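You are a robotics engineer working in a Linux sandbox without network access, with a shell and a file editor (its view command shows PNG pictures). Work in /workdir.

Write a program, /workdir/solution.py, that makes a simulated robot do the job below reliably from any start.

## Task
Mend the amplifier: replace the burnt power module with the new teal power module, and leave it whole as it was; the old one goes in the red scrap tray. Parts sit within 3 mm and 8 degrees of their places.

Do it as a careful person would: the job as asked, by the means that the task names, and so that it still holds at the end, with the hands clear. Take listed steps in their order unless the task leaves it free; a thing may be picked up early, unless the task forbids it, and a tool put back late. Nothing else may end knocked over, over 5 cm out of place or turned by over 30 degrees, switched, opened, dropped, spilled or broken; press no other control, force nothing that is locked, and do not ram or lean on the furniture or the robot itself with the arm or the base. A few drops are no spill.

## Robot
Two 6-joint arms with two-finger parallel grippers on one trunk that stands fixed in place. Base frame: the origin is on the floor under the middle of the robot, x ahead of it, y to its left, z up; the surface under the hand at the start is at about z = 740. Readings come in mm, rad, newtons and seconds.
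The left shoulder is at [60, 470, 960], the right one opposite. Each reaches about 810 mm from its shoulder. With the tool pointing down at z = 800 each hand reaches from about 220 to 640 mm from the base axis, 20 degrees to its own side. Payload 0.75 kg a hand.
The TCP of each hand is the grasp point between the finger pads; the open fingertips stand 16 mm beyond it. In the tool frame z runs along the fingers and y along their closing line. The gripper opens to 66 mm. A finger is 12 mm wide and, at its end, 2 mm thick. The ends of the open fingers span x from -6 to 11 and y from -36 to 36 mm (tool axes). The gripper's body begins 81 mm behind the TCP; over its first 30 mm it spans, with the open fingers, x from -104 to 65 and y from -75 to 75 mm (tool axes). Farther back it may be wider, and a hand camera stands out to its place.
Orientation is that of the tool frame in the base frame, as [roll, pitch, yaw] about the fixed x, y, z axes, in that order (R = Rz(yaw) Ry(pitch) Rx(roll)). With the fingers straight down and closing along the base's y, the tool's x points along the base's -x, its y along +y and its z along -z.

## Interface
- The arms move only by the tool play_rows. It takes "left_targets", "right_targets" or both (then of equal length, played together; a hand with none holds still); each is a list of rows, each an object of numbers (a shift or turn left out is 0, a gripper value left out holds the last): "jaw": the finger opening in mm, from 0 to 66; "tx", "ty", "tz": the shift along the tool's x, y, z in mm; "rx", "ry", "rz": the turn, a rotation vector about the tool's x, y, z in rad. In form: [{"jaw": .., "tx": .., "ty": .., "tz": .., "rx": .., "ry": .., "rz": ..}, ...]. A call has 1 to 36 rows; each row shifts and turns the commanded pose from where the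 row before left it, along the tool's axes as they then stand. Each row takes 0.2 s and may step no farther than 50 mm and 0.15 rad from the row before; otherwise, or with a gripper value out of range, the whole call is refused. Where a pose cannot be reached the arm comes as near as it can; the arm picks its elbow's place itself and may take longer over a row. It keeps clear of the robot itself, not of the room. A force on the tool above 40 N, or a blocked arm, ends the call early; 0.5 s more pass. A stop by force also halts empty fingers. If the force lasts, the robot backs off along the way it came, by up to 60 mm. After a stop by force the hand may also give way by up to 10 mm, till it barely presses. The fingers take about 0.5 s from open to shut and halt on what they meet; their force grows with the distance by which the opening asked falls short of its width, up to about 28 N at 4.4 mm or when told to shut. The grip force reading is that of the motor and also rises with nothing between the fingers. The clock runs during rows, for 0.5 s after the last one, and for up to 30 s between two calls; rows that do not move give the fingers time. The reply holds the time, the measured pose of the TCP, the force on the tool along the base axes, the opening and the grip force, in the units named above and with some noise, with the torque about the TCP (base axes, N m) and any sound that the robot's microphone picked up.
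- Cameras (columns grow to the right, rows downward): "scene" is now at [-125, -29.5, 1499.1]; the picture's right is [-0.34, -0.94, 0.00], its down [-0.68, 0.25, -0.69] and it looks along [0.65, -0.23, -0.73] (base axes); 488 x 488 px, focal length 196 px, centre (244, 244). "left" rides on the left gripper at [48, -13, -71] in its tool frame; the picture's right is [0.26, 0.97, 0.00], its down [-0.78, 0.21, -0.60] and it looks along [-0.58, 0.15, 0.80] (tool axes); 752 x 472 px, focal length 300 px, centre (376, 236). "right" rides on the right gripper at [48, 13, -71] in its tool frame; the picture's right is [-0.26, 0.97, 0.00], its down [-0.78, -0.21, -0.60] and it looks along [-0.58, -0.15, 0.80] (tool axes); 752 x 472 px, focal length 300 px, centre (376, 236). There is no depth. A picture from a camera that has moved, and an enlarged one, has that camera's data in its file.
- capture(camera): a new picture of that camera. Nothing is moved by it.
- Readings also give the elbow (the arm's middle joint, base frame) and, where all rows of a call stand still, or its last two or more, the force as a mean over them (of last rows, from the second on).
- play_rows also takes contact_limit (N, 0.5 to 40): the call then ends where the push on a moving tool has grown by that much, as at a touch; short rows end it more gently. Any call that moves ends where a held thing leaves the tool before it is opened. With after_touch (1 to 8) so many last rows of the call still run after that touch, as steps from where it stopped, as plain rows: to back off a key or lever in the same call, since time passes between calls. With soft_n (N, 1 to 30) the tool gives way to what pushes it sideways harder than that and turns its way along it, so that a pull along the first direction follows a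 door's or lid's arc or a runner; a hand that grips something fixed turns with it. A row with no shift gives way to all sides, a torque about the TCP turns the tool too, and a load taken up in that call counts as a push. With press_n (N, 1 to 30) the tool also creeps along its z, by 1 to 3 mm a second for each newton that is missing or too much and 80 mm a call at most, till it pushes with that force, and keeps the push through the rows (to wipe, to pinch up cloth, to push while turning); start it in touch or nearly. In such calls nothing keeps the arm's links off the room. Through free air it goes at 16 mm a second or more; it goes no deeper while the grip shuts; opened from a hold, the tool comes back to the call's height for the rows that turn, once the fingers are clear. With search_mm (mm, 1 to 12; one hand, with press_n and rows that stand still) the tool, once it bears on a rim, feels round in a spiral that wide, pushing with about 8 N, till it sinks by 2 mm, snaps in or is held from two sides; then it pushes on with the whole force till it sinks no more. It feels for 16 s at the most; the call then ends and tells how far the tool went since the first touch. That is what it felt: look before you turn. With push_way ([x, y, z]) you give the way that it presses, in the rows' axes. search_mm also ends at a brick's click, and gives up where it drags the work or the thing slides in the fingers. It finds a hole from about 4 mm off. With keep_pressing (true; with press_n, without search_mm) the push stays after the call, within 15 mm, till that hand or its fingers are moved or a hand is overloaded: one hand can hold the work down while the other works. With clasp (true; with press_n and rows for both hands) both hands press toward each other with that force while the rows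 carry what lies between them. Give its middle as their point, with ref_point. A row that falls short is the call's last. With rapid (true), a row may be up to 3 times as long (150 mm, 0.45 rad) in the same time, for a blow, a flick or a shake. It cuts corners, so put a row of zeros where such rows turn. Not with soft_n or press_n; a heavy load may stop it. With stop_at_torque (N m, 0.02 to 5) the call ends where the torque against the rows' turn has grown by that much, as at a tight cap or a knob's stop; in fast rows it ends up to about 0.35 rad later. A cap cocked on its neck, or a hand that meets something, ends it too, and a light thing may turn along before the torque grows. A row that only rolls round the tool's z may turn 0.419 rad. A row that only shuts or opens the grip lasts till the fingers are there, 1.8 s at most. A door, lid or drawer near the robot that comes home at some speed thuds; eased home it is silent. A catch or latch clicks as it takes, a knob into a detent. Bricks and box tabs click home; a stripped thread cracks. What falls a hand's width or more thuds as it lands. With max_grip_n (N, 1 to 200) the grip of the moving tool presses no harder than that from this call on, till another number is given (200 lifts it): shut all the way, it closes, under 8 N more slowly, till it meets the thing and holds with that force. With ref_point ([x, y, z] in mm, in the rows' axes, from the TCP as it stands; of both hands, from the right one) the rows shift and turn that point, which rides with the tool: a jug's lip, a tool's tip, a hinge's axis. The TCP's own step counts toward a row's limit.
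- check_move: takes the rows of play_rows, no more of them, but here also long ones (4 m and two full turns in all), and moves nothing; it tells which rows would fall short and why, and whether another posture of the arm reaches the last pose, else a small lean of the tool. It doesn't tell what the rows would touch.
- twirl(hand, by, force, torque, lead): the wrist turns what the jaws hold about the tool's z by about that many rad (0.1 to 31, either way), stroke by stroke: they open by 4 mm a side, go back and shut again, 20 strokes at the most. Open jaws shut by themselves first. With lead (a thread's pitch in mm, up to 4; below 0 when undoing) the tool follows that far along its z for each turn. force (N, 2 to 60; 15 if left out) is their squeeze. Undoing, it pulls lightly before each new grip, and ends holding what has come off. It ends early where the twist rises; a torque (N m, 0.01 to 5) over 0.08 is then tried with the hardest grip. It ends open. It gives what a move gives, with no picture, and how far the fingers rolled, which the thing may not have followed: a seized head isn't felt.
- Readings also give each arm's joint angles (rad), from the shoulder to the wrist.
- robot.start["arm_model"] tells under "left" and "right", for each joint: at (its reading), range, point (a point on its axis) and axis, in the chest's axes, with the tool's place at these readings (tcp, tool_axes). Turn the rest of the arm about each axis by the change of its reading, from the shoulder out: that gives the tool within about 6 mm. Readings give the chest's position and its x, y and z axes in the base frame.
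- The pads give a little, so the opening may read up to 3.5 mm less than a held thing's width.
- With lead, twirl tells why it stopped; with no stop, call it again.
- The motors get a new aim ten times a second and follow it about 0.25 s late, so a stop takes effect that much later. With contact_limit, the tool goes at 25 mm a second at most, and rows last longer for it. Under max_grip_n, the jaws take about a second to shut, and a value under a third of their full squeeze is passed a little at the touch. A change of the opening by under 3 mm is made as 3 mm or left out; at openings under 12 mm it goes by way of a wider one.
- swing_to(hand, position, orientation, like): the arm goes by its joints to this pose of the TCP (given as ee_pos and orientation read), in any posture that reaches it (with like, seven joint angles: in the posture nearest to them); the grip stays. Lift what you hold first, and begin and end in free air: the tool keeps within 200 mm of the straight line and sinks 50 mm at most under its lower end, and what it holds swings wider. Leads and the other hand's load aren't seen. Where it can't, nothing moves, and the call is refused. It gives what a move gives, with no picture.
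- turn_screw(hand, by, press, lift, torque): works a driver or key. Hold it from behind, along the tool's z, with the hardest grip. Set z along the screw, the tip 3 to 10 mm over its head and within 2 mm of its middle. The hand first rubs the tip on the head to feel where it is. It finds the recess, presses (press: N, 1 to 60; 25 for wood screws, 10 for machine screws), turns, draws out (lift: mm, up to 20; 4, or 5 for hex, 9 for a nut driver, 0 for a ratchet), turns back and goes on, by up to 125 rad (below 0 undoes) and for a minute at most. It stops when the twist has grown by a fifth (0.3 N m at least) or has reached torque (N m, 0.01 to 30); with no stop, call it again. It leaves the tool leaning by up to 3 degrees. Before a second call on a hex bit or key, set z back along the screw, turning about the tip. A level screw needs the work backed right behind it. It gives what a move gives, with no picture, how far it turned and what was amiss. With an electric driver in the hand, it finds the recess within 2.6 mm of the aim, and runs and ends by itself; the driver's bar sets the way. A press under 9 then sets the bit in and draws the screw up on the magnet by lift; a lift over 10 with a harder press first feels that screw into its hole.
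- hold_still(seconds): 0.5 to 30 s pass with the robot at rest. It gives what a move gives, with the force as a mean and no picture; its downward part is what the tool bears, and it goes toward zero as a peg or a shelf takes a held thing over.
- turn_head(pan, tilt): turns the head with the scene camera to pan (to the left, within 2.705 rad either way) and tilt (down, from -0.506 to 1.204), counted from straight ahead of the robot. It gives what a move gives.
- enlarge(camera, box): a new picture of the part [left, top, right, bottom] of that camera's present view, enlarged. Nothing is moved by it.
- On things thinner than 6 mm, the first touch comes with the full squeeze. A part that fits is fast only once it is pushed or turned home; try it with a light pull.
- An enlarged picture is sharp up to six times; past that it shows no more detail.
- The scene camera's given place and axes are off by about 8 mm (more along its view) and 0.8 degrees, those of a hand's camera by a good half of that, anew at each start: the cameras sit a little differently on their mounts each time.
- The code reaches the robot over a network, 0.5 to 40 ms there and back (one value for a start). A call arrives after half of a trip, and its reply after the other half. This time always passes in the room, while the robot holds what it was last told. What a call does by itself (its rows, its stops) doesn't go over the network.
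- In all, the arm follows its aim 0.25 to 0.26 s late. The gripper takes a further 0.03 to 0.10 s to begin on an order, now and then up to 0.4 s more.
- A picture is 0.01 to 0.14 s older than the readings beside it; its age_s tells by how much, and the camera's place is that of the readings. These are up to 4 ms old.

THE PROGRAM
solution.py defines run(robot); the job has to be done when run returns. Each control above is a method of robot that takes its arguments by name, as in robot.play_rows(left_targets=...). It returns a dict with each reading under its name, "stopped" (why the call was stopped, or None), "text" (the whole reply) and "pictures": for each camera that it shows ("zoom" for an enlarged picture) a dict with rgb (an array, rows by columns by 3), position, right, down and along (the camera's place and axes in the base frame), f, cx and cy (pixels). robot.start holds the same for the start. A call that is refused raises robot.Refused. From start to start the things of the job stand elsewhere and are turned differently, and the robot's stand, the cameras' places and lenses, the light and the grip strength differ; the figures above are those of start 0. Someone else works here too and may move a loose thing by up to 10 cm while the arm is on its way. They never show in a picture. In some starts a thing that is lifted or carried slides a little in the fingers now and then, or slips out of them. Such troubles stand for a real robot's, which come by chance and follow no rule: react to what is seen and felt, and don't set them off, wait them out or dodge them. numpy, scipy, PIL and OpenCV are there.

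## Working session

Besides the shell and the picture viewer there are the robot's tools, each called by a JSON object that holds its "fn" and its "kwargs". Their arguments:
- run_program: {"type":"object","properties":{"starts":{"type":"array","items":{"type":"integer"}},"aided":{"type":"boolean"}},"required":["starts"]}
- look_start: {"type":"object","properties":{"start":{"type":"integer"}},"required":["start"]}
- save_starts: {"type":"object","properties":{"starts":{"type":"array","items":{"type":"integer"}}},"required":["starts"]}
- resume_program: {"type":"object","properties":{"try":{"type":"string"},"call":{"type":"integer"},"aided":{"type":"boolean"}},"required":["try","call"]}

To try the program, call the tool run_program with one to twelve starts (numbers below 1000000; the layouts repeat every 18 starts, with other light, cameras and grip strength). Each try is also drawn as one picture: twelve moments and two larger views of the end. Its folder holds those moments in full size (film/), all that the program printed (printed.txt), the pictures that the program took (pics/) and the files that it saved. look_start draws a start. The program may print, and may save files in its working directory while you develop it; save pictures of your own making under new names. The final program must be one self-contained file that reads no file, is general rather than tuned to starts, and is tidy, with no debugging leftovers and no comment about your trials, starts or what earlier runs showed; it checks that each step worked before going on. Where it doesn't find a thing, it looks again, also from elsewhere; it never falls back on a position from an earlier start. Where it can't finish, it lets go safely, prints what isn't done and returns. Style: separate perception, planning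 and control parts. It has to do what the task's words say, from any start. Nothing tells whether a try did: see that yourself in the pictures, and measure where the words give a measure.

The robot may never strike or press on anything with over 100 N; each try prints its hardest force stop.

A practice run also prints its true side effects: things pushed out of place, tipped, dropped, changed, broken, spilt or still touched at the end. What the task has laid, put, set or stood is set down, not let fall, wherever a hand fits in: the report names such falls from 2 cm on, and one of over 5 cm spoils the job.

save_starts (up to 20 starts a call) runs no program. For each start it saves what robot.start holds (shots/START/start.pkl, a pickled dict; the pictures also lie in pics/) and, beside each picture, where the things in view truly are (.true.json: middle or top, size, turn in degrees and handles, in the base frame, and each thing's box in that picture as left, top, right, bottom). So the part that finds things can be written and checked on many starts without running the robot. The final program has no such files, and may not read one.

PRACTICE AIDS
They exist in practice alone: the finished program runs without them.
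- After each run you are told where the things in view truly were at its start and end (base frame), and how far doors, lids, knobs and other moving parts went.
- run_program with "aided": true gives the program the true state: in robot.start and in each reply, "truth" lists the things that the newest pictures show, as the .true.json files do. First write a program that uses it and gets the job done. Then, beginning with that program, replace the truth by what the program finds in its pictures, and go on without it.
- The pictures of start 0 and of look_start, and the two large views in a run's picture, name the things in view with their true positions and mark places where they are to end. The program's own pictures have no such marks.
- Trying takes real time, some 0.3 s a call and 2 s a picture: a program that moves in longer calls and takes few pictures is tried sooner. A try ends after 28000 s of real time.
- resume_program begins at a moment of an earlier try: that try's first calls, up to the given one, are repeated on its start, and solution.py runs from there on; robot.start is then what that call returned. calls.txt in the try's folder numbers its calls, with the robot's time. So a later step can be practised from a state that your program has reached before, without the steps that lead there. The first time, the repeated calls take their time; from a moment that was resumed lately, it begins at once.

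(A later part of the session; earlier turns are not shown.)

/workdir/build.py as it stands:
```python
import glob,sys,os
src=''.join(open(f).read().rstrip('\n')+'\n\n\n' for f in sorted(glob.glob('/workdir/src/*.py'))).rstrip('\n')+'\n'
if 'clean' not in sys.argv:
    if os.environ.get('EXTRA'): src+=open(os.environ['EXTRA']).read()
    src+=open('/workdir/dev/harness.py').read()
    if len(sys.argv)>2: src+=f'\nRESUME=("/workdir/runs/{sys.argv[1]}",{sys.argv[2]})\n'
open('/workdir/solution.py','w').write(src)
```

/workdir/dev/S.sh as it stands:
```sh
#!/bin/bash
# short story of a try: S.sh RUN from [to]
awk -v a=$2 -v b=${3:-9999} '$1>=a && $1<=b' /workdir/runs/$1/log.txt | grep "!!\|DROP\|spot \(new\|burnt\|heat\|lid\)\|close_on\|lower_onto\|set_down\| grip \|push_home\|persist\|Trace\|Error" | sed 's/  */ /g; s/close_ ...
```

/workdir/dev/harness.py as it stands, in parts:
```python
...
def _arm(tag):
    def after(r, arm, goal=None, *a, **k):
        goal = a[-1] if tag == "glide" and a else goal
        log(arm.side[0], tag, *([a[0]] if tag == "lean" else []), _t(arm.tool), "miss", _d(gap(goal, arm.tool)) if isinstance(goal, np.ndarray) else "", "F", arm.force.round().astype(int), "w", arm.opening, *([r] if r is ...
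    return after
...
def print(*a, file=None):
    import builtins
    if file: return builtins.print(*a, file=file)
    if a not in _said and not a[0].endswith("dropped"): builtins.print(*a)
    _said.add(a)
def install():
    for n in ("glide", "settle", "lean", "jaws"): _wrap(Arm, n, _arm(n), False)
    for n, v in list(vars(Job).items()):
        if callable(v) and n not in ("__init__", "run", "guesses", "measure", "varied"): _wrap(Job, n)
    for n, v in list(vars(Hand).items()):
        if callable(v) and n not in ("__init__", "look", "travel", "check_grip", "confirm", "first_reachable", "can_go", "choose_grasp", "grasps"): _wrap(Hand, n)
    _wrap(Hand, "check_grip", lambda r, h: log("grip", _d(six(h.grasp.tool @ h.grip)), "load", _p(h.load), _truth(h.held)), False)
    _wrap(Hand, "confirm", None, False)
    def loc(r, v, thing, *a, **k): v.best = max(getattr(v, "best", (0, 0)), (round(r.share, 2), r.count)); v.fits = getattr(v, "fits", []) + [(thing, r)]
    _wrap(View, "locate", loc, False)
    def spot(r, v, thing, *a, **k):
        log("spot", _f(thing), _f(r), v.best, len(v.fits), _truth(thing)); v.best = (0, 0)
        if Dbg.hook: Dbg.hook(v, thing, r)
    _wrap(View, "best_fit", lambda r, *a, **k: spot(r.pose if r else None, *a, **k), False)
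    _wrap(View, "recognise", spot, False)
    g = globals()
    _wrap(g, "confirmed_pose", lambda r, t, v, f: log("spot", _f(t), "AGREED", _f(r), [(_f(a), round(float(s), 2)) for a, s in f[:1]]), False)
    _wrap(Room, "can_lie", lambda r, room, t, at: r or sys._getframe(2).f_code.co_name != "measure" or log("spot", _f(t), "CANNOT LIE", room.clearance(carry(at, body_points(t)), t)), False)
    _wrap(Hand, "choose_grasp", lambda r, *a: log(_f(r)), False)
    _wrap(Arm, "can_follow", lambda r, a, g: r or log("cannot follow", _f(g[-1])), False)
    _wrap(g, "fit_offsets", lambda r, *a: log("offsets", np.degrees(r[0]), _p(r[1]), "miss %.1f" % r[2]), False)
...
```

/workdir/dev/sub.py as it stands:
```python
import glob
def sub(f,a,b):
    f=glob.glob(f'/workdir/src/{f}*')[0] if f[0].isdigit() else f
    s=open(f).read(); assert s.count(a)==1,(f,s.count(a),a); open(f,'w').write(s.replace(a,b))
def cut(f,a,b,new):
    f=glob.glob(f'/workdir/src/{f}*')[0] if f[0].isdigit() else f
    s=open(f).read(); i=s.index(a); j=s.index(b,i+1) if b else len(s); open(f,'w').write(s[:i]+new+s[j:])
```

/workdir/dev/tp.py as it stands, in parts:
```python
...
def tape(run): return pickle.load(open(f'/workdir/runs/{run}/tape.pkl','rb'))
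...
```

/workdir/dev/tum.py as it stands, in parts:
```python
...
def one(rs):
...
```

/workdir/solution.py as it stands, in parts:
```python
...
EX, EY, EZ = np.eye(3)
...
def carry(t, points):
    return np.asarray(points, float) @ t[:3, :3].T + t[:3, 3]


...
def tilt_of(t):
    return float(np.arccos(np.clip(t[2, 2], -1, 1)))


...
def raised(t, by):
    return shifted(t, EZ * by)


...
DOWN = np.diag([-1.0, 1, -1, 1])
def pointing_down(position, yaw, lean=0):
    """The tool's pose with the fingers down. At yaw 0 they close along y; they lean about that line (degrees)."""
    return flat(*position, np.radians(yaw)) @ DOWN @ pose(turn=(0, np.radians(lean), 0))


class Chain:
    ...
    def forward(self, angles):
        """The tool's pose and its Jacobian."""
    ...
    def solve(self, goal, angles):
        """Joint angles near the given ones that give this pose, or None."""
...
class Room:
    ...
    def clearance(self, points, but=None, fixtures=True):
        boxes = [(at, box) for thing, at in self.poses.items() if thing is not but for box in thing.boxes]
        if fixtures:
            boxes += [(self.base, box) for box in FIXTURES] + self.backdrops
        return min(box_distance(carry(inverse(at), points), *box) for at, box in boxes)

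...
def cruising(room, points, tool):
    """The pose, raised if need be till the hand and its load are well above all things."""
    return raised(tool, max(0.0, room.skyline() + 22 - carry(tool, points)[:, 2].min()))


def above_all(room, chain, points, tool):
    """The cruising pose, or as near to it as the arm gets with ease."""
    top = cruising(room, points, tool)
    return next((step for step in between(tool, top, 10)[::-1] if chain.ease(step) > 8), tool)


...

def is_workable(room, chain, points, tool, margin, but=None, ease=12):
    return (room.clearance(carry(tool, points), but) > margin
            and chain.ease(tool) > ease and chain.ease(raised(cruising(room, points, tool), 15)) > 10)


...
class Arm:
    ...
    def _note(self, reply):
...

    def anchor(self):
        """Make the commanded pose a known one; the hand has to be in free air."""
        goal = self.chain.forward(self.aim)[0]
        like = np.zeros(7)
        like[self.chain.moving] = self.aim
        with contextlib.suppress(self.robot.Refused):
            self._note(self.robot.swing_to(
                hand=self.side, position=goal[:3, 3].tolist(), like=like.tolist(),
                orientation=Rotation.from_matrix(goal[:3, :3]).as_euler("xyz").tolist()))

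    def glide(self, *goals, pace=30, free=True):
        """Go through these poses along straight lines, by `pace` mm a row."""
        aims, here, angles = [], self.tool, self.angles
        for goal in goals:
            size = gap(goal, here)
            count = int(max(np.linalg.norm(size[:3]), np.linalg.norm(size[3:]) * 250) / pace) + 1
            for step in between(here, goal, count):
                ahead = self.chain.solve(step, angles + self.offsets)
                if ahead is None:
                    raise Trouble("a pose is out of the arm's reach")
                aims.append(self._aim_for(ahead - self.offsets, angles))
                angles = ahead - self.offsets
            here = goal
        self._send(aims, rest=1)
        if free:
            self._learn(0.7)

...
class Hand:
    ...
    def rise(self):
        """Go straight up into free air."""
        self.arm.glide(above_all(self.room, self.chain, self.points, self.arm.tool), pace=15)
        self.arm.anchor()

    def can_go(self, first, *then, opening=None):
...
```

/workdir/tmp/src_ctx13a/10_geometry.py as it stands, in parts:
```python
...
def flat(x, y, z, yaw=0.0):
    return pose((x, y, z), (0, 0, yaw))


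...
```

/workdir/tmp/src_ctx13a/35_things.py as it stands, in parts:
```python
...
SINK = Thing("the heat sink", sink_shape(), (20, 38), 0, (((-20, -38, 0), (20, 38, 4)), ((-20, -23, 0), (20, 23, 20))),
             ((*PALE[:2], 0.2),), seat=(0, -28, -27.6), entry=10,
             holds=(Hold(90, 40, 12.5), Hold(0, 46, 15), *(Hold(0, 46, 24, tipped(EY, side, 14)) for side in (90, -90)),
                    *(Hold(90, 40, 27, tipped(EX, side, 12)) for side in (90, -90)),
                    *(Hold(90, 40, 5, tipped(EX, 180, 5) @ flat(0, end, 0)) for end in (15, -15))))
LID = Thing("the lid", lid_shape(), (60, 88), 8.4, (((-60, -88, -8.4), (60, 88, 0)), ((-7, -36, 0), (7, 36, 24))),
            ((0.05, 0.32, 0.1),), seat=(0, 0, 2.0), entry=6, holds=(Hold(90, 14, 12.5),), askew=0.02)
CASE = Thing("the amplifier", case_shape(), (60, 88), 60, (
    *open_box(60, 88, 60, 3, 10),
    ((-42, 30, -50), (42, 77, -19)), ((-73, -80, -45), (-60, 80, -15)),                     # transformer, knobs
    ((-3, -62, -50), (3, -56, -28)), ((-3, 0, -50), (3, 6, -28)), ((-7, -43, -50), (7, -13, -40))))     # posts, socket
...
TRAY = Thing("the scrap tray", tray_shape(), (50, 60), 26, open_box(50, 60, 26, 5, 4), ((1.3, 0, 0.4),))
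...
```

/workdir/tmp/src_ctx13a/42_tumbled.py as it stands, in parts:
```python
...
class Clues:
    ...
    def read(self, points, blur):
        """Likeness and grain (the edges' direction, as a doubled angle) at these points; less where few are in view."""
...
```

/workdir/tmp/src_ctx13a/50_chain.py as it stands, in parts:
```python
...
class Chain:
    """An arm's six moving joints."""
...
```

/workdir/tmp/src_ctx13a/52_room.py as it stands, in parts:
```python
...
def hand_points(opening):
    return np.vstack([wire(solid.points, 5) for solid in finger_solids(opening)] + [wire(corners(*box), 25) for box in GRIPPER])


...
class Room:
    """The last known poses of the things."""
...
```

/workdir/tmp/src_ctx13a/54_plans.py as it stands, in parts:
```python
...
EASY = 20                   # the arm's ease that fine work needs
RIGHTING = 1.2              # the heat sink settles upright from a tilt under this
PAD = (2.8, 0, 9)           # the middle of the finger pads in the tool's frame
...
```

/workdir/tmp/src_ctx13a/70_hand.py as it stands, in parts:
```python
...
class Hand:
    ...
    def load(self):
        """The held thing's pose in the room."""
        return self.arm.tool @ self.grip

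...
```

View /workdir/runs/059_start181/film.png

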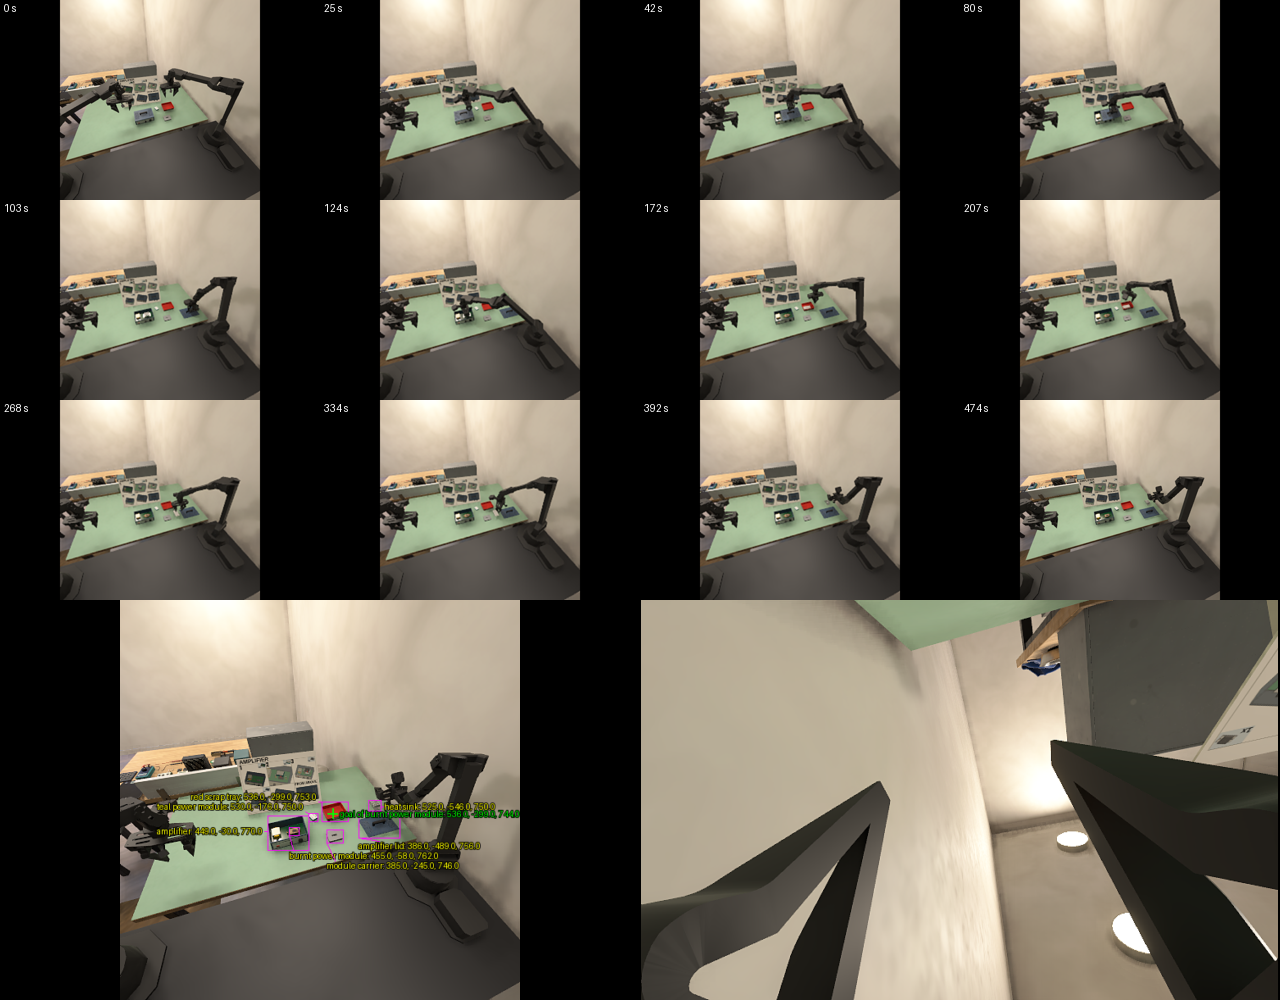

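```bash
cd /workdir; cat > tmp/t2.py <<'E'
import pickle,numpy as np
np.set_printoptions(precision=2,suppress=True,linewidth=200)
t=pickle.load(open('runs/059_start181/tape.pkl','rb'))
m=t[0][2]['arm_model']['right']
print(m['range'],m['axis'],m['point'])
for n in list(range(190,208))+list(range(256,278)):
    r=t[n][2]
    if t[n][0] in('play_rows','swing_to') and 'right_joint angles' in r: print(n,t[n][0],len(t[n][1].get('right_targets',[])),np.array(r['right_joint angles']),np.array(r['right_ee_pos']))
E
python3 tmp/t2.py; sed -n '/^ 258/,/^ 276/p' runs/059_start181/log.txt | cut -c1-170
```

```text
[[-3.05433, 3.05433], [-1.81514, 1.22173], [0.0, 0.0], [0.03491, 3.10669], [-3.05433, 3.05433], [-1.8326, 2.19911], [-3.05433, 3.05433]] [[0.0, 0.0, 1.0], [-0.5149, 0.8573, 0.0], [0.0, 0.0, 0.0], [-0.5149, 0.8573, 0.0], [0.8534, 0.5125, -0.0952], [-0.5149, 0.8573, -0.0003], [-0.0102, -0.0065, -0.9999]] [[60.0, -470.0, -48.1], [60.0, -470.0, 0.0], [60.0, -470.0, 0.0], [152.6, -414.4, 286.2], [323.2, -311.9, 267.1], [408.6, -260.7, 257.6], [407.5, -261.3, 152.9]]
192 play_rows 1 [ 0.26  0.34  0.    1.92  0.    0.94 -2.13] [ 425.1 -373.5  836. ]
193 play_rows 14 [ 0.61  0.33  0.    2.65 -2.41  0.7  -0.19] [ 373.1 -355.2  793.1]
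195 play_rows 5 [ 0.56  0.48  0.    2.56 -2.51  0.74 -0.14] [ 395.6 -355.8  764.7]
196 play_rows 2 [ 0.56  0.48  0.    2.55 -2.51  0.74 -0.14] [ 397.2 -354.5  764.7]
197 play_rows 2 [ 0.56  0.48  0.    2.55 -2.51  0.74 -0.14] [ 397.5 -354.   765. ]
198 play_rows 1 [ 0.56  0.49  0.    2.55 -2.5   0.75 -0.14] [ 398.2 -353.6  764.9]
199 play_rows 10 [ 0.57  0.12  0.    2.57 -2.14  0.52 -0.57] [ 399.2 -353.8  847.2]
203 play_rows 2 [ 0.56  0.12  0.    2.57 -2.14  0.52 -0.57] [ 399.6 -353.7  848.7]
204 swing_to 0 [ 0.56  0.12  0.    2.57 -2.14  0.52 -0.57] [ 399.6 -353.8  848.7]
207 play_rows 2 [ 0.56  0.13  0.    2.57 -2.15  0.53 -0.55] [ 398.7 -354.6  843.9]
256 play_rows 1 [ 0.57  0.48  0.    2.53 -2.45  0.72 -0.17] [ 400.9 -350.3  765.7]
257 play_rows 10 [ 0.57  0.13  0.    2.55 -2.07  0.5  -0.62] [ 401.  -350.9  845.9]
263 play_rows 36 [-0.27  0.59  0.    2.25 -0.3  -0.88  0.05] [ 536.9 -552.1  810.9]
265 play_rows 2 [-0.26  0.61  0.    2.25 -0.29 -0.89  0.04] [ 537.1 -550.5  806.3]
266 play_rows 4 [-0.26  0.66  0.    2.24 -0.29 -0.94  0.03] [ 536.3 -550.2  793.2]
267 play_rows 2 [-0.26  0.68  0.    2.23 -0.29 -0.96  0.02] [ 537.4 -550.2  788.1]
268 play_rows 2 [-0.26  0.68  0.    2.23 -0.28 -0.96  0.02] [ 537.8 -550.3  788. ]
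269 play_rows 2 [-0.26  0.68  0.    2.23 -0.29 -0.96  0.02] [ 538.  -550.4  787.8]
270 play_rows 1 [-0.26  0.68  0.    2.23 -0.28 -0.96  0.02] [ 538.3 -550.7  787.9]
271 play_rows 1 [-0.26  0.68  0.    2.23 -0.29 -0.96  0.02] [ 538.1 -549.4  787.9]
272 play_rows 4 [-0.29  0.61  0.    2.35 -0.31 -1.02  0.  ] [ 508.8 -549.   802.5]
275 play_rows 6 [-0.29  0.36  0.    2.39 -0.36 -0.84  0.08] [ 510.3 -549.4  869.3]
276 swing_to 0 [-0.29  0.36  0.    2.39 -0.36 -0.84  0.08] [ 510.1 -549.3  869.2]
277 play_rows 1 [-0.29  0.36  0.    2.39 -0.36 -0.84  0.08] [ 510.  -549.3  869.2]
 258     grip 0.1 0.1 -0.1 0.1 -0.4 0.1 load [425.3 -343.3 845.0 y-7.9 t178.7] true(411 -343 832 y89 t179)
 258   park
 260    cannot follow T[545.4 -530.0 795.8 y0.5 t70.1]
 261    cannot follow T[545.4 -540.0 795.8 y0.5 t70.1]
 263    r glide [544.7 -551.8 819.7 y0.1 t69.5] miss 0.7 1.8 1.1 0.1 -0.6 0.5 F [-8  2  6] w 39.2
 264    grip 0.1 -0.2 0.3 0.0 -0.0 0.3 load [554.1 -551.9 798.2 y89.9 t65.5] true(550 -548 801 y-88 t66)
 264    lower_onto [554.6 -550.0 774.4 y90.0 t65.0]
 265     r settle [544.9 -550.2 815.1 y0.0 t69.6] miss 0.0 0.3 0.8 0.2 -0.4 0.2 F [-7  0  6] w 39.2 True
 266     r glide [544.0 -550.0 801.8 y0.3 t70.1] miss 1.0 0.0 -0.9 0.1 0.1 -0.1 F [-5  2  6] w 39.2
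 267     r lean -2 [545.0 -550.0 796.7 y0.5 t70.4] miss -0.1 0.0 -0.8 0.3 0.4 -0.2 F [-8  3 11] w 39.2 pop
 268     r lean -5 [545.4 -550.1 796.6 y0.4 t70.4] miss -0.5 0.1 -0.7 0.3 0.4 -0.1 F [-7  1  8] w 39.2 pop
 269     r lean -8 [545.6 -550.2 796.4 y0.6 t70.4] miss -0.7 0.2 -0.5 0.3 0.4 -0.3 F [-4  2 14] w 39.2 pop
 269     let_go
 270      back_off
 271       r jaws [545.7 -549.2 796.5 y1.0 t70.6] miss  F [-1  2 -2] w 54.2
 272       r glide [516.4 -549.0 811.0 y1.2 t71.3] miss -3.7 -0.3 -2.9 0.2 0.7 -0.0 F [  7  -1 -11] w 54.2
 272  set_aside heat sink
 272   observe heat sink
 273    cannot follow T[535.2 -530.2 905.1 y-45.0 t0.0]
 274    cannot follow T[535.2 -530.2 850.1 y-45.0 t0.0]
 274    !! glide Trouble("a pose is out of the arm's reach")
 274  recover
 274   end_brace
 274   rise
 275    r glide [517.8 -548.9 878.7 y1.6 t71.7] miss -1.4 -0.1 -2.5 0.4 0.4 -0.2 F [  8  -2 -10] w 54.2
 277   r jaws [517.5 -548.8 878.6 y1.6 t71.7] miss  F [ 8 -3 -7] w 66.0
 277  set_aside heat sink
 277   observe heat sink
 278    cannot follow T[535.2 -530.2 850.1 y-45.0 t0.0]
 279    cannot follow T[535.2 -530.2 905.1 y-45.0 t0.0]
 279    !! glide Trouble("a pose is out of the arm's reach")
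 279  recover
 279   end_brace
 279   rise
 280    r glide [517.4 -548.8 879.0 y1.6 t71.7] miss 0.1 -0.0 -0.4 0.0 0.0 -0.0 F [ 6 -2 -7] w 66.0
 282   r jaws [517.3 -548.9 879.2 y1.7 t71.7] miss  F [ 6 -2 -7] w 66.0
 282  set_aside heat sink
 282   observe heat sink
 283    cannot follow T[535.2 -530.2 850.1 y-45.0 t0.0]
 284    cannot follow T[535.2 -530.2 905.1 y-45.0 t0.0]
 284    !! glide Trouble("a pose is out of the arm's reach")
 284  recover
 284   end_brace
 284   rise
 285    r glide [517.3 -548.9 879.4 y1.6 t71.8] miss 0.0 0.0 -0.2 0.0 0.1 0.1 F [ 4 -2 -8] w 66.0
 287   r jaws [517.3 -548.9 879.7 y1.6 t71.8] miss  F [ 4 -1 -6] w 66.0
 287  set_aside heat sink
 287   observe heat sink
 288    cannot follow T[535.2 -530.2 905.1 y-45.0 t0.0]
 289    cannot follow T[535.2 -530.2 850.1 y-45.0 t0.0]
 289    !! glide Trouble("a pose is out of the arm's reach")
 289  recover
 289   end_brace
 289   rise
 290    r glide [517.2 -548.9 879.9 y1.8 t71.8] miss 0.1 -0.0 -0.2 0.0 -0.0 -0.1 F [ 7 -2 -8] w 66.0
 292   r jaws [517.1 -548.9 880.1 y1.7 t72.0] miss  F [ 4 -1 -7] w 66.0
 292  set_aside heat sink
 292   observe heat sink
 293    cannot follow T[535.2 -530.2 905.1 y-45.0 t0.0]
 294    cannot follow T[535.2 -530.2 850.1 y-45.0 t0.0]
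 294    !! glide Trouble("a pose is out of the arm's reach")
 294  recover
 294   end_brace
 294   rise
 295    r glide [517.2 -548.9 880.3 y1.7 t72.0] miss -0.1 -0.0 -0.2 -0.0 -0.0 -0.0 F [ 4  0 -8] w 66.0
 297   r jaws [517.5 -549.1 880.6 y1.7 t72.0] miss  F [ 3 -1 -8] w 66.0
 297  set_aside heat sink
 297   observe heat sink
 298    cannot follow T[535.2 -530.2 850.1 y-45.0 t0.0]
 299    cannot follow T[535.2 -530.2 905.1 y-45.0 t0.0]
 299    !! glide Trouble("a pose is out of the arm's reach")
 299  recover
 299   end_brace
 299   rise
 300    r glide [517.5 -549.1 880.8 y1.7 t72.0] miss 0.0 -0.0 -0.2 -0.0 -0.0 -0.0 F [ 3 -1 -8] w 66.0
 302   r jaws [517.5 -549.0 881.2 y1.8 t72.0] miss  F [ 3 -2 -7] w 66.0
 302  set_aside heat sink
 302   observe heat sink
 303    cannot follow T[535.2 -530.2 850.1 y-45.0 t0.0]
 304    cannot follow T[535.2 -530.2 905.1 y-45.0 t0.0]
 304    !! glide Trouble("a pose is out of the arm's reach")
 304  recover
 304   end_brace
 304   rise
 305    r glide [517.6 -549.0 881.4 y1.7 t72.0] miss -0.0 0.0 -0.2 0.0 0.0 0.1 F [ 3 -1 -8] w 66.0
 307   r jaws [517.6 -549.1 881.6 y1.7 t72.0] miss  F [  2  -1 -10] w 66.0
 307  set_aside heat sink
 307   observe heat sink
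 308    cannot follow T[535.2 -530.2 905.1 y-45.0 t0.0]
 309    cannot follow T[535.2 -530.2 850.1 y-45.0 t0.0]
 309    !! glide Trouble("a pose is out of the arm's reach")
 309  recover
 309   end_brace
 309   rise
 310    r glide [517.6 -549.1 881.3 y1.9 t71.9] miss 0.1 -0.0 0.3 0.0 -0.1 -0.1 F [ -1   1 -10] w 66.0
 312   r jaws [517.7 -549.2 881.7 y1.8 t71.9] miss  F [ 3 -1 -8] w 66.0
 312  set_aside heat sink
 312   observe heat sink
 313    cannot follow T[535.2 -530.2 905.1 y-45.0 t0.0]
 314    cannot follow T[535.2 -530.2 850.1 y-45.0 t0.0]
 314    !! glide Trouble("a pose is out of the arm's reach")
 314  recover
 314   end_brace
 314   rise
 315    r glide [517.8 -549.2 881.9 y1.8 t71.9] miss -0.1 -0.0 -0.2 -0.0 -0.0 -0.0 F [ 3 -1 -8] w 66.0
 317   r jaws [517.8 -549.2 882.1 y1.8 t71.9] miss  F [ 2 -1 -8] w 66.0
 317  set_aside heat sink
 317   observe heat sink
 318    cannot follow T[535.2 -530.2 850.1 y-45.0 t0.0]
 319    cannot follow T[535.2 -530.2 905.1 y-45.0 t0.0]
 319    !! glide Trouble("a pose is out of the arm's reach")
 319  recover
 319   end_brace
 319   rise
 320    r glide [517.8 -549.2 882.4 y1.8 t72.1] miss -0.1 0.0 -0.2 0.0 0.1 -0.0 F [ 3 -1 -9] w 66.0
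 322   r jaws [517.6 -549.4 882.6 y1.8 t72.1] miss  F [ 2  0 -9] w 66.0
 322  set_aside heat sink
 322   observe heat sink
 323    cannot follow T[535.2 -530.2 850.1 y-45.0 t0.0]
 324    cannot follow T[535.2 -530.2 905.1 y-45.0 t0.0]
 324    !! glide Trouble("a pose is out of the arm's reach")
 324 persist draw the hands back
 324  withdraw
 324   recover
 324    end_brace
 324    rise
 325     r glide [517.7 -549.4 882.7 y1.9 t72.1] miss -0.1 -0.0 -0.2 0.0 -0.0 -0.1 F [ 2  0 -9] w 66.0
 327    r jaws [517.8 -549.3 883.1 y1.9 t72.1] miss  F [ 2  0 -8] w 66.0
 327   !! glide Trouble("a pose is out of the arm's reach")
 327  recover
 327   end_brace
 327   rise
 328    r glide [517.9 -549.4 883.2 y1.9 t72.1] miss -0.1 0.1 -0.1 0.0 -0.0 -0.0 F [ 2  0 -9] w 66.0
 330   r jaws [517.9 -549.4 883.5 y1.9 t72.1] miss  F [ 2  0 -8] w 66.0
 330  withdraw
 330   recover
 330    end_brace
 330    rise
 331     r glide [517.8 -549.3 883.1 y1.9 t71.9] miss 0.2 -0.1 0.4 -0.1 -0.1 -0.0 F [ 4 -1 -9] w 66.0
 333    r jaws [517.9 -549.3 883.4 y2.0 t71.9] miss  F [ 3  0 -9] w 66.0
 333   !! glide Trouble("a pose is out of the arm's reach")
 333  recover
 333   end_brace
 333   rise
 334    r glide [517.9 -549.4 883.5 y1.9 t71.9] miss -0.0 0.1 -0.1 0.0 0.0 0.1 F [ 2 -1 -9] w 66.0
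 336   r jaws [517.8 -549.3 883.6 y1.9 t72.1] miss  F [ 3  0 -9] w 66.0
 336  withdraw
 336   recover
 336    end_brace
 336    rise
 337     r glide [518.0 -549.2 884.4 y1.9 t72.1] miss -0.2 -0.1 -0.8 0.0 0.0 -0.0 F [ 5 -3 -9] w 66.0
 339    r jaws [518.1 -549.2 884.6 y1.9 t72.1] miss  F [ 1  0 -8] w 66.0
 339   !! glide Trouble("a pose is out of the arm's reach")
 339  recover
 339   end_brace
 339   rise
 340    r glide [518.1 -549.2 884.8 y2.0 t72.2] miss 0.0 -0.0 -0.2 -0.0 0.1 -0.1 F [ 2  0 -8] w 66.0
 342   r jaws [518.2 -549.5 885.1 y2.0 t72.2] miss  F [ 1 -1 -8] w 66.0
 342  withdraw
 342   recover
 342    end_brace
 342    rise
 343     r glide [518.2 -549.5 885.0 y1.9 t72.1] miss -0.0 0.0 0.1 0.0 -0.1 0.1 F [ 2  0 -8] w 66.0
 345    r jaws [518.3 -549.5 885.3 y1.9 t72.2] miss  F [ 2 -2 -8] w 66.0
 345   !! glide Trouble("a pose is out of the arm's reach")
 345  recover
 345   end_brace
 345   rise
 346    r glide [518.7 -549.1 887.6 y2.1 t72.8] miss -0.4 -0.3 -2.3 -0.0 0.6 -0.2 F [ 3  0 -3] w 66.0
 348   r jaws [518.7 -549.2 887.8 y2.0 t72.9] miss  F [ 3  1 -4] w 66.0
 348  withdraw
 348   recover
 348    end_brace
 348    rise
 349     r glide [518.7 -549.2 887.9 y1.9 t72.9] miss -0.0 0.0 -0.1 -0.1 -0.0 0.1 F [ 4 -1 -8] w 66.0
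 351    r jaws [518.6 -549.2 888.0 y1.9 t72.9] miss  F [ 4 -1 -7] w 66.0
 351   !! glide Trouble("a pose is out of the arm's reach")
 351  recover
 351   end_brace
 351   rise
 352    r glide [518.6 -549.2 888.1 y1.9 t72.9] miss -0.0 0.0 -0.1 0.0 0.0 0.1 F [ 4 -2 -8] w 66.0
 354   r jaws [518.7 -549.3 888.3 y1.9 t72.9] miss  F [ 3 -1 -7] w 66.0
 354  withdraw
 354   recover
 354    end_brace
 354    rise
 355     r glide [518.7 -549.3 888.4 y1.9 t72.9] miss 0.0 -0.0 -0.1 0.0 -0.0 -0.0 F [ 3 -1 -6] w 66.0
 357    r jaws [518.6 -549.3 888.6 y2.0 t72.9] miss  F [ 3 -1 -6] w 66.0
 357   !! glide Trouble("a pose is out of the arm's reach")
 357  recover
 357   end_brace
 357   rise
 358    r glide [518.6 -549.2 888.4 y1.9 t72.8] miss -0.0 -0.1 0.2 -0.1 -0.0 0.0 F [ 1 -1 -8] w 66.0
 360   r jaws [518.6 -549.3 888.6 y1.9 t72.8] miss  F [ 3 -1 -7] w 66.0
 360  withdraw
 360   recover
 360    end_brace
 360    rise
 361     r glide [518.5 -549.3 888.7 y1.8 t72.8] miss 0.1 0.0 -0.1 0.0 0.0 0.1 F [ 3 -1 -8] w 66.0
 363    r jaws [518.7 -549.4 888.7 y1.8 t72.8] miss  F [ 4 -1 -7] w 66.0
 363   !! glide Trouble("a pose is out of the arm's reach")
 363  recover
 363   end_brace
 363   rise
 364    r glide [518.7 -549.4 888.9 y1.8 t72.8] miss 0.0 -0.0 -0.2 0.0 -0.0 -0.0 F [ 3 -1 -7] w 66.0
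 366   r jaws [518.7 -549.4 889.0 y1.9 t72.8] miss  F [ 3  0 -7] w 66.0
 366  withdraw
 366   recover
 366    end_brace
 366    rise
 367     r glide [518.7 -549.4 889.1 y1.9 t72.8] miss 0.0 -0.0 -0.1 0.0 -0.0 -0.0 F [ 4  0 -6] w 66.0
 369    r jaws [518.6 -549.1 889.5 y1.8 t72.9] miss  F [ 2  0 -5] w 66.0
 369   !! glide Trouble("a pose is out of the arm's reach")
 369  recover
 369   end_brace
 369   rise
 370    r glide [518.6 -549.1 889.6 y1.8 t73.0] miss 0.0 0.0 -0.1 -0.0 0.1 -0.0 F [ 3 -1 -6] w 66.0
 372   r jaws [518.6 -549.1 889.8 y1.8 t73.0] miss  F [ 3  0 -5] w 66.0
 372  withdraw
 372   recover
 372    end_brace
 372    rise
 373     r glide [518.6 -549.1 889.9 y1.8 t73.0] miss 0.0 -0.0 -0.1 -0.0 -0.0 -0.0 F [ 2  0 -4] w 66.0
 375    r jaws [518.5 -549.1 890.0 y1.9 t73.0] miss  F [ 3  1 -7] w 66.0
 375   !! glide Trouble("a pose is out of the arm's reach")
 375  recover
 375   end_brace
 375   rise
 376    r glide [518.4 -549.3 890.0 y1.8 t73.0] miss 0.1 0.2 -0.0 0.0 0.0 0.1 F [ 2  0 -6] w 66.0
 378   r jaws [518.4 -549.3 890.2 y1.8 t73.0] miss  F [ 1 -1 -5] w 66.0
 378  withdraw
 378   recover
 378    end_brace
 378    rise
 379     r glide [518.4 -549.3 890.2 y1.8 t73.0] miss 0.0 0.0 0.0 0.0 0.0 0.0 F [ 2 -1 -7] w 66.0
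 381    r jaws [518.4 -549.3 890.4 y1.8 t73.0] miss  F [ 3  0 -6] w 66.0
 381   !! glide Trouble("a pose is out of the arm's reach")
 381  recover
 381   end_brace
 381   rise
 382    r glide [518.4 -549.3 890.5 y2.0 t73.0] miss 0.0 -0.0 -0.1 0.0 -0.0 -0.1 F [ 2 -1 -7] w 66.0
 384   r jaws [518.6 -549.3 890.7 y1.9 t73.0] miss  F [ 2  0 -6] w 66.0
 384  withdraw
 384   recover
 384    end_brace
 384    rise
 385     r glide [518.5 -549.3 890.6 y1.8 t73.0] miss 0.1 0.0 0.1 -0.1 -0.0 0.0 F [ 0  0 -7] w 66.0
 387    r jaws [518.6 -549.3 890.8 y1.8 t73.0] miss  F [ 3 -1 -5] w 66.0
 387   !! glide Trouble("a pose is out of the arm's reach")
 387  recover
 387   end_brace
 387   rise
 388    r glide [518.6 -549.3 890.9 y1.8 t73.0] miss 0.0 -0.0 -0.1 -0.0 -0.0 -0.0 F [ 4 -1 -6] w 66.0
 390   r jaws [518.6 -549.3 891.0 y1.9 t73.0] miss  F [ 2 -1 -5] w 66.0
 390  withdraw
 390   recover
 390    end_brace
 390    rise
 391     r glide [518.6 -549.3 891.1 y1.9 t73.0] miss -0.0 -0.0 -0.1 0.0 -0.0 -0.0 F [ 2 -1 -5] w 66.0
 393    r jaws [518.5 -549.2 891.3 y1.8 t73.0] miss  F [ 2 -1 -6] w 66.0
 393   !! glide Trouble("a pose is out of the arm's reach")
 393  recover
 393   end_brace
 393   rise
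 394    r glide [518.5 -549.3 891.3 y1.8 t73.0] miss 0.0 0.1 0.0 0.0 -0.0 -0.0 F [ 2 -1 -7] w 66.0
 396   r jaws [518.5 -549.3 891.5 y1.8 t73.0] miss  F [ 3  0 -6] w 66.0
 396  withdraw
 396   recover
 396    end_brace
 396    rise
 397     r glide [518.5 -549.3 891.6 y1.8 t73.0] miss 0.0 -0.0 -0.1 0.0 -0.0 -0.0 F [ 2  0 -6] w 66.0
 399    r jaws [518.4 -549.3 891.7 y2.0 t73.0] miss  F [ 3  0 -6] w 66.0
 399   !! glide Trouble("a pose is out of the arm's reach")
 399  recover
 399   end_brace
 399   rise
 400    r glide [518.4 -549.3 891.8 y1.9 t73.0] miss -0.0 0.0 -0.1 0.0 0.0 0.1 F [ 2  0 -6] w 66.0
 402   r jaws [518.3 -549.4 891.9 y1.9 t73.1] miss  F [ 2  0 -6] w 66.0
 402  withdraw
 402   recover
 402    end_brace
 402    rise
 403     r glide [518.2 -549.4 892.0 y2.0 t73.0] miss 0.1 -0.0 -0.1 -0.0 -0.1 -0.1 F [ 4 -1 -4] w 66.0
 405    r jaws [518.2 -549.4 892.1 y1.9 t73.1] miss  F [ 3 -1 -4] w 66.0
 405   !! glide Trouble("a pose is out of the arm's reach")
 405  recover
 405   end_brace
 405   rise
 406    r glide [518.2 -549.4 892.3 y1.9 t73.1] miss 0.0 -0.0 -0.2 -0.0 -0.0 -0.0 F [ 3 -1 -4] w 66.0
 408   r jaws [518.2 -549.4 892.4 y1.9 t73.1] miss  F [ 3 -1 -4] w 66.0
 408  withdraw
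 408   recover
 408    end_brace
 408    rise
 409     r glide [518.5 -549.3 892.6 y1.9 t73.1] miss -0.3 -0.1 -0.2 -0.0 0.0 -0.0 F [ 3  0 -4] w 66.0
 411    r jaws [518.4 -549.3 892.7 y2.0 t73.1] miss  F [ 3 -1 -4] w 66.0
 411   !! glide Trouble("a pose is out of the arm's reach")
 411  recover
 411   end_brace
 411   rise
 412    r glide [518.4 -549.3 892.8 y1.9 t73.2] miss -0.0 0.0 -0.1 0.0 0.0 0.1 F [ 4 -2 -3] w 66.0
 414   r jaws [518.4 -549.3 893.0 y1.9 t73.2] miss  F [ 2 -1 -3] w 66.0
 414  withdraw
 414   recover
 414    end_brace
 414    rise
 415     r glide [518.4 -549.3 893.1 y1.9 t73.2] miss 0.0 -0.0 -0.1 -0.0 -0.0 -0.0 F [ 3 -1 -6] w 66.0
 417    r jaws [518.5 -549.5 893.1 y1.9 t73.2] miss  F [ 2 -1 -4] w 66.0
 417   !! glide Trouble("a pose is out of the arm's reach")
 417 cpu 113.99217855
```

```bash
cd /workdir; cat > tmp/ed.py <<'E'
from sub import *
cut('60','    def anchor(self):','    def glide(','''    def swing(self, aim):
        """Go by the joints to these angles, through free air."""
        goal = self.chain.forward(aim)[0]
        like = np.zeros(7)
        like[self.chain.moving] = aim
        with contextlib.suppress(self.robot.Refused):
            self._note(self.robot.swing_to(
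                hand=self.side, position=goal[:3, 3].tolist(), like=like.tolist(),
                orientation=Rotation.from_matrix(goal[:3, :3]).as_euler("xyz").tolist()))
            self.aim = aim

    def anchor(self):
        """Make the commanded pose a known one."""
        self.swing(self.aim)

''')
sub('70','''        """Go straight up into free air."""
        self.arm.glide(above_all(self.room, self.chain, self.points, self.arm.tool), pace=15)
        self.arm.anchor()
''','''        """Go straight up into free air. From a steep lean the wrist may have no straight way back, so swing it upright."""
        arm = self.arm
        arm.glide(above_all(self.room, self.chain, self.points, arm.tool), pace=15)
        arm.anchor()
        if tilt_of(arm.tool @ DOWN) > 0.6:
            for angles in itertools.islice(plan_upright(self.room, self.chain, self.points, arm.angles + arm.offsets), 1):
                arm.swing(angles - arm.offsets)
''')
sub('54','''def is_workable(''','''def plan_upright(room, chain, points, angles):
    """Joint angles with the fingers straight down, to which the arm can swing from these without touching anything."""
    here = chain.forward(angles)[0][:3, 3]
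    for extra, inward, yaw in itertools.product((30, 70), (0, 60, 120), (0, 90)):
        goal = chain.solve(raised(cruising(room, points, pointing_down(here - EX * inward, yaw)), extra), chain.at)
        if goal is not None and all(room.clearance(carry(chain.forward(step)[0], points)) > 12
                                    for step in np.linspace(angles, goal, 15)):
            yield goal


def is_workable(''')
E
PYTHONPATH=$PYTHONPATH:dev:. python3 tmp/ed.py; sed -i 's/for n in ("glide", "settle", "lean", "jaws")/for n in ("glide", "settle", "lean", "jaws", "swing")/; s/if isinstance(goal, np.ndarray) else ""/if isinstance(goal, np.ndarray) and goal.ndim == 2 else ""/' dev/harness.py; EXTRA=dev/x3.py python3 build.py 059_start181 199; tail -1 solution.py; sed -n '195,204p' runs/059_start181/calls.txt | cut -c1-100
```

```text
RESUME=("/workdir/runs/059_start181",199)
195 279.7 s play_rows
196 280.6 s play_rows
197 281.6 s play_rows
198 282.4 s play_rows
199 285.0 s play_rows
200 285.0 s capture
201 285.3 s enlarge
202 287.3 s check_move
203 289.6 s play_rows
204 290.4 s swing_to
```

{"fn": "resume_program", "kwargs": {"try": "059_start181", "call": 199, "aided": true}}

```text
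start 181: the program ran to its end; ended at 448 s after 173 calls; force stops 0; side effects: none; picture: runs/060_start181/film.png
truly, at the start (base frame, mm): teal power module middle [530.0, -176.0, 750.0], turned 20.0 degrees; amplifier lid middle [455.0, -30.0, 810.0], turned -90.0 degrees; red scrap tray top [525.0, -300.0, 744.0], turned -90.0 degrees; module carrier middle [385.0, -245.0, 746.0], turned -90.0 degrees; red scrap tray middle [525.0, -300.0, 753.0], turned -90.0 degrees; amplifier middle [449.0, -30.0, 770.0], turned -90.0 degrees; leaflet middle [742.0, -54.0, 873.0], turned -93.0 degrees
truly, at the end (base frame, mm): teal power module middle [530.0, -176.0, 750.0], turned 20.0 degrees; heat sink middle [525.0, -546.0, 750.0], turned 0.0 degrees; amplifier lid middle [386.0, -489.0, 756.0], turned -90.0 degrees; burnt power module middle [455.0, -58.0, 762.0], turned -90.0 degrees; red scrap tray top [536.0, -299.0, 744.0], turned -88.0 degrees; red scrap tray middle [536.0, -299.0, 753.0], turned -88.0 degrees; module carrier middle [385.0, -245.0, 746.0], turned -90.0 degrees; amplifier middle [449.0, -30.0, 770.0], turned -90.0 degrees
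take off the heat sink: the fingers cannot get at the heat sink
take off the heat sink: a pose is out of the arm's reach
draw the hands back: a pose is out of the arm's reach
Not done: take off the heat sink; put the burnt module in the scrap tray; fit the new module; refit the heat sink; refit the lid
```

```bash
cd /workdir; awk '$1>=199 && $1<=215' runs/060_start181/log.txt | cut -c1-150 | head -30; echo ...; grep -n "swing" runs/060_start181/log.txt | tail -n +3 | head -8 | cut -c1-150; python3 - <<'E'
import pickle
t=pickle.load(open('runs/060_start181/tape.pkl','rb'))
k=0
for n,(name,kw,r) in enumerate(t):
    if name=='swing_to' and n>199 and k<6: k+=1; print(n,[round(v) for v in kw['position']],[round(v,2) for v in kw['like']],r.get('refused') or r.get('right_joint angles'))
E
```

```text
 199     r glide [400.1 -346.2 844.9 y180.0 t47.0] miss -1.8 -2.6 -3.3 -0.3 0.6 -0.0 F [ 2  2 -9] w 39.2
 200     grip 0.1 0.2 -0.8 -0.3 -0.2 0.3 load [423.2 -346.3 847.1 y-66.4 t178.3] true(409 -346 837 y-90 t178)
 200   park
 202    !! glide Trouble("a pose is out of the arm's reach")
 202  recover
 202   end_brace
 202   rise
 203    r glide [401.3 -345.7 848.7 y-180.0 t47.5] miss -1.2 -0.4 -3.8 -0.4 0.5 -0.2 F [ 4  5 -4] w 39.2
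 204    r swing [401.3 -345.9 848.7 y179.9 t47.5] miss  F [ 3  2 -2] w 39.2
 205    r swing [399.7 -345.9 885.1 y0.5 t2.2] miss  F [12  5 -2] w 39.2
 205   park
 207    cannot follow T[546.1 -530.0 796.1 y0.4 t69.7]
 208    cannot follow T[546.1 -540.0 796.1 y0.4 t69.7]
 210    r glide [543.0 -549.6 815.6 y0.2 t68.4] miss 3.2 -0.4 5.4 -0.2 -1.3 -0.0 F [-7  2  8] w 39.2
 211    grip 0.1 -0.3 -0.4 -0.5 0.0 0.4 load [551.4 -549.5 793.5 y90.4 t66.1] true(547 -545 797 y-88 t67)
 211    lower_onto [554.6 -550.0 774.4 y90.0 t65.0]
 212     r settle [544.3 -550.3 814.7 y-0.4 t69.0] miss 1.4 0.3 1.7 0.1 -0.4 0.5 F [-8  1  7] w 39.2 True
 213     r glide [545.5 -549.5 801.2 y0.3 t69.6] miss 0.2 -0.5 0.2 0.2 0.2 -0.1 F [-7  2  7] w 39.2
 214     r lean -2 [546.2 -550.3 797.4 y-0.1 t69.3] miss -0.6 0.4 -1.0 0.2 -0.1 0.3 F [-9  2 10] w 39.2 pop
 215     r lean -5 [546.5 -550.2 797.2 y0.1 t69.6] miss -0.8 0.3 -0.8 0.3 0.1 0.1 F [-6  3 11] w 39.2 pop
...
62:  45    r swing [461.7 -93.3 929.7 y89.9 t16.0] miss  F [ 4  4 -5] w 28.0
147: 120    r swing [516.5 -349.0 908.9 y89.8 t0.9] miss  F [ 4  1 -6] w 53.8
181: 147    r swing [529.1 -286.4 837.5 y89.9 t0.7] miss  F [-2  0 -7] w 0.0
245: 204    r swing [401.3 -345.9 848.7 y179.9 t47.5] miss  F [ 3  2 -2] w 39.2
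246: 205    r swing [399.7 -345.9 885.1 y0.5 t2.2] miss  F [12  5 -2] w 39.2
264: 221    r swing [517.6 -551.2 875.3 y-0.1 t69.7] miss  F [  6  -2 -11] w 54.2
275: 226    r swing [517.4 -550.6 877.5 y0.0 t69.5] miss  F [ 3 -1 -9] w 66.0
286: 231    r swing [518.3 -548.2 879.7 y0.6 t69.9] miss  F [ 4  0 -7] w 66.0
204 [403, -352, 858] [0.57, 0.09, 0.0, 2.57, -2.14, 0.53, -0.57] [0.564, 0.11, 0.0, 2.573, -2.145, 0.52, -0.567]
205 [389, -349, 896] [0.35, 0.14, 0.0, 1.96, 0.01, 1.09, 0.31] [0.353, 0.182, 0.0, 1.957, 0.003, 1.089, 0.302]
221 [512, -552, 881] [-0.28, 0.32, 0.0, 2.39, -0.35, -0.79, 0.09] [-0.284, 0.356, 0.0, 2.386, -0.344, -0.785, 0.094]
226 [514, -551, 884] [-0.28, 0.32, 0.0, 2.38, -0.34, -0.78, 0.1] [-0.281, 0.346, 0.0, 2.388, -0.34, -0.775, 0.093]
231 [514, -551, 885] [-0.28, 0.31, 0.0, 2.39, -0.35, -0.78, 0.1] [-0.279, 0.342, 0.0, 2.388, -0.353, -0.778, 0.099]
236 [514, -550, 886] [-0.28, 0.31, 0.0, 2.39, -0.34, -0.78, 0.1] [-0.279, 0.342, 0.0, 2.388, -0.353, -0.78, 0.099]
```

```bash
cd /workdir; cat > tmp/ed.py <<'E'
from sub import *
cut('54','def plan_upright(','def is_workable(','''def plan_upright(room, chain, points, angles):
    """Joint angles with the fingers straight down, to which the arm can swing from these without touching anything."""
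    here = chain.forward(angles)[0][:3, 3]
    for share, extra, yaw in itertools.product((0, 0.5, 1), (30, 80), (0, 90)):
        place = here + share * np.r_[MID_BENCH - here[:2], 0]
        goal = chain.solve(raised(cruising(room, points, pointing_down(place, yaw)), extra), chain.at)
        if goal is not None:
            clear = [room.clearance(carry(chain.forward(step)[0], points)) for step in np.linspace(angles, goal, 15)]
            if min(clear) > min(12, clear[0] - 2):
                yield goal


''')
sub('54','''RIGHTING = 1.2 ''','''MID_BENCH = (380, -330)     # where the right arm has the most room
RIGHTING = 1.2 ''')
E
PYTHONPATH=$PYTHONPATH:dev:. python3 tmp/ed.py; cat > tmp/t1.py <<'E'
import glob,pickle,sys,types,time
src=''.join(open(f).read()+'\n\n' for f in sorted(glob.glob('/workdir/src/*.py')))
m=types.ModuleType('sol'); sys.modules['sol']=m; exec(compile(src,'sol','exec'),m.__dict__)
from sol import *
np.set_printoptions(precision=1,suppress=True,linewidth=200)
start=pickle.load(open('runs/059_start181/tape.pkl','rb'))[0][2]
chain=Chain(start['arm_model']['right'],np.round(start['chest position']))
room=Room(); room.base=flat(9,0,0)
room.poses={CASE:flat(467,-29,800),LID:flat(400,-490,749),SINK:flat(554,-550,741),TRAY:flat(537,-300,766)}
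a=np.array([-0.284, 0.356,  2.386, -0.344, -0.785, 0.094]); P=hand_points(54)
print(chain.forward(a)[0])
for g in plan_upright(room,chain,P,a): print(chain.forward(g)[0][:3,3],np.array([room.clearance(carry(chain.forward(s)[0],P)) for s in np.linspace(a,g,15)]))
E
python3 tmp/t1.py; grep -n "backdrop" src/40_view.py | head
```

```text
[[  -0.4    0.     0.9  509.6]
 [  -0.     1.    -0.  -551.7]
 [  -0.9   -0.    -0.4  865.7]
 [   0.     0.     0.     1. ]]
[ 444.8 -440.9  895.7] [ 18.8  21.   24.2  28.4  33.5  39.6  46.8  54.7  63.1  72.4  82.5  93.4  99.7 102.8 110.1]
[ 444.8 -440.9  895.7] [ 18.8  18.5  20.1  23.6  28.9  36.   44.9  55.5  66.2  74.6  80.5  81.7  85.1  93.4 106.5]
[ 444.8 -440.9  945.7] [ 18.8  20.2  22.7  26.4  31.2  37.2  44.4  52.4  61.   70.6  81.1  92.4 104.3 116.6 129.1]
[ 444.8 -440.9  945.7] [ 18.8  17.7  18.7  21.7  26.7  33.7  42.5  53.2  64.1  72.8  83.1  95.  108.4 123.2 139.1]
[ 380.  -330.   895.7] [ 18.8  31.3  44.8  59.1  67.5  70.5  77.   83.3  74.8  72.9  80.2  91.5 104.5 120.2 136.8]
[ 380.  -330.   895.7] [ 18.8  28.7  40.3  53.6  61.   66.2  73.6  71.4  71.3  75.3  84.   93.3 101.4 116.8 137. ]
[ 380.  -330.   945.7] [ 18.8  30.5  43.4  57.4  72.2  82.5  90.7 101.5  98.  100.  109.7 124.6 139.9 160.3 182.6]
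[ 380.  -330.   945.7] [ 18.8  27.9  39.   51.9  66.7  81.4  92.   94.2  96.1  98.9 110.3 128.6 140.5 158.1 180.5]
166:    def backdrop(self, area):
```

```bash
cd /workdir; EXTRA=dev/x3.py python3 build.py 059_start181 199; tail -1 solution.py
```

```text
RESUME=("/workdir/runs/059_start181",199)
```

{"fn": "resume_program", "kwargs": {"try": "059_start181", "call": 199, "aided": true}}

```text
start 181: the program ran to its end; ended at 812 s after 436 calls; force stops 0; side effects: none; picture: runs/061_start181/film.png
truly, at the start (base frame, mm): teal power module middle [530.0, -176.0, 750.0], turned 20.0 degrees; amplifier lid middle [455.0, -30.0, 810.0], turned -90.0 degrees; red scrap tray top [525.0, -300.0, 744.0], turned -90.0 degrees; module carrier middle [385.0, -245.0, 746.0], turned -90.0 degrees; red scrap tray middle [525.0, -300.0, 753.0], turned -90.0 degrees; amplifier middle [449.0, -30.0, 770.0], turned -90.0 degrees; leaflet middle [742.0, -54.0, 873.0], turned -93.0 degrees
truly, at the end (base frame, mm): heat sink middle [456.0, -58.0, 782.0], turned -89.0 degrees; amplifier lid middle [456.0, -30.0, 810.0], turned -89.0 degrees; burnt power module middle [535.0, -317.0, 754.0], turned -89.0 degrees; red scrap tray top [530.0, -317.0, 744.0], turned -89.0 degrees; module carrier middle [385.0, -245.0, 746.0], turned -90.0 degrees; red scrap tray middle [530.0, -317.0, 753.0], turned -89.0 degrees; amplifier middle [450.0, -30.0, 770.0], turned -89.0 degrees
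take off the heat sink: the fingers cannot get at the heat sink
take off the heat sink: a pose is out of the arm's reach
put the burnt module in the scrap tray: the burnt module is not seen in the fingers
The amplifier is mended.
```

```bash
cd /workdir; for r in 059_start218 059_start182 061_start181; do echo == $r; n=$(grep -m1 "not seen in the fingers" runs/$r/log.txt | awk '{print $1}'); dev/S.sh $r $((n-22)) $((n+22)) | grep -v CANNOT | cut -c1-150; done
```

```text
== 059_start218
 193 spot burnt module [501.0 -286.5 760.1 y-40.8 t1.1] (1.0, 108) 2 true(491 -270 754 y-40 t180)
 197 burnt module grasp[-0.0 -2.8 3.0 y-90.0 t0.0] w32 o46 True
 200 spot burnt module [501.3 -284.0 757.6 y138.7 t0.4] (1.0, 108) 1 true(491 -270 754 y-40 t180)
 206 spot burnt module [501.2 -283.6 756.8 y138.7 t0.2] (0.99, 108) 1 true(491 -270 754 y-40 t180)
 209 grip 0.2 -0.4 -0.4 0.4 0.1 0.1 load [500.0 -283.0 840.5 y138.8 t0.7] true(490 -270 837 y-40 t180)
 215 !! check_grip Trouble('the burnt module is not seen in the fingers')
 221 grip 0.2 -0.2 -0.4 2.3 -0.1 0.1 load [301.0 -168.4 788.0 y90.4 t2.0] true(288 -161 784 y-88 t180)
 221 lower_onto [300.0 -170.0 760.3 y90.0 t0.0]
 235 spot burnt module None (0.59, 108) 6 true(285 -166 750 y-89 t180)
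== 059_start182
 177 burnt module grasp[-0.0 -2.8 3.0 y-90.0 t0.0] w32 o40 True
 180 spot burnt module [505.3 -285.1 759.7 y177.1 t2.2] (1.0, 108) 1 true(496 -270 754 y-1 t180)
 192 spot burnt module [506.9 -283.9 758.0 y175.7 t1.2] (0.91, 108) 1 true(498 -270 754 y-3 t180)
 199 !! check_grip Trouble('the burnt module is not seen in the fingers')
 205 !! check_grip Trouble('the burnt module is not seen in the fingers')
 205 set_down
== 061_start181
 369 spot burnt module [540.3 -319.1 764.2 y52.6 t29.3] (1.0, 108) 1 true(526 -323 754 y53 t29)
 380 spot burnt module [539.3 -323.1 763.9 y52.3 t29.2] (1.0, 108) 1 true(524 -326 754 y52 t29)
 391 !! check_grip Trouble('the burnt module is not seen in the fingers')
 397 !! check_grip Trouble('the burnt module is not seen in the fingers')
 397 set_down
 413 spot burnt module [335.7 -157.4 760.7 y89.7 t0.5] (1.0, 108) 1 true(323 -159 750 y89 t0)
```

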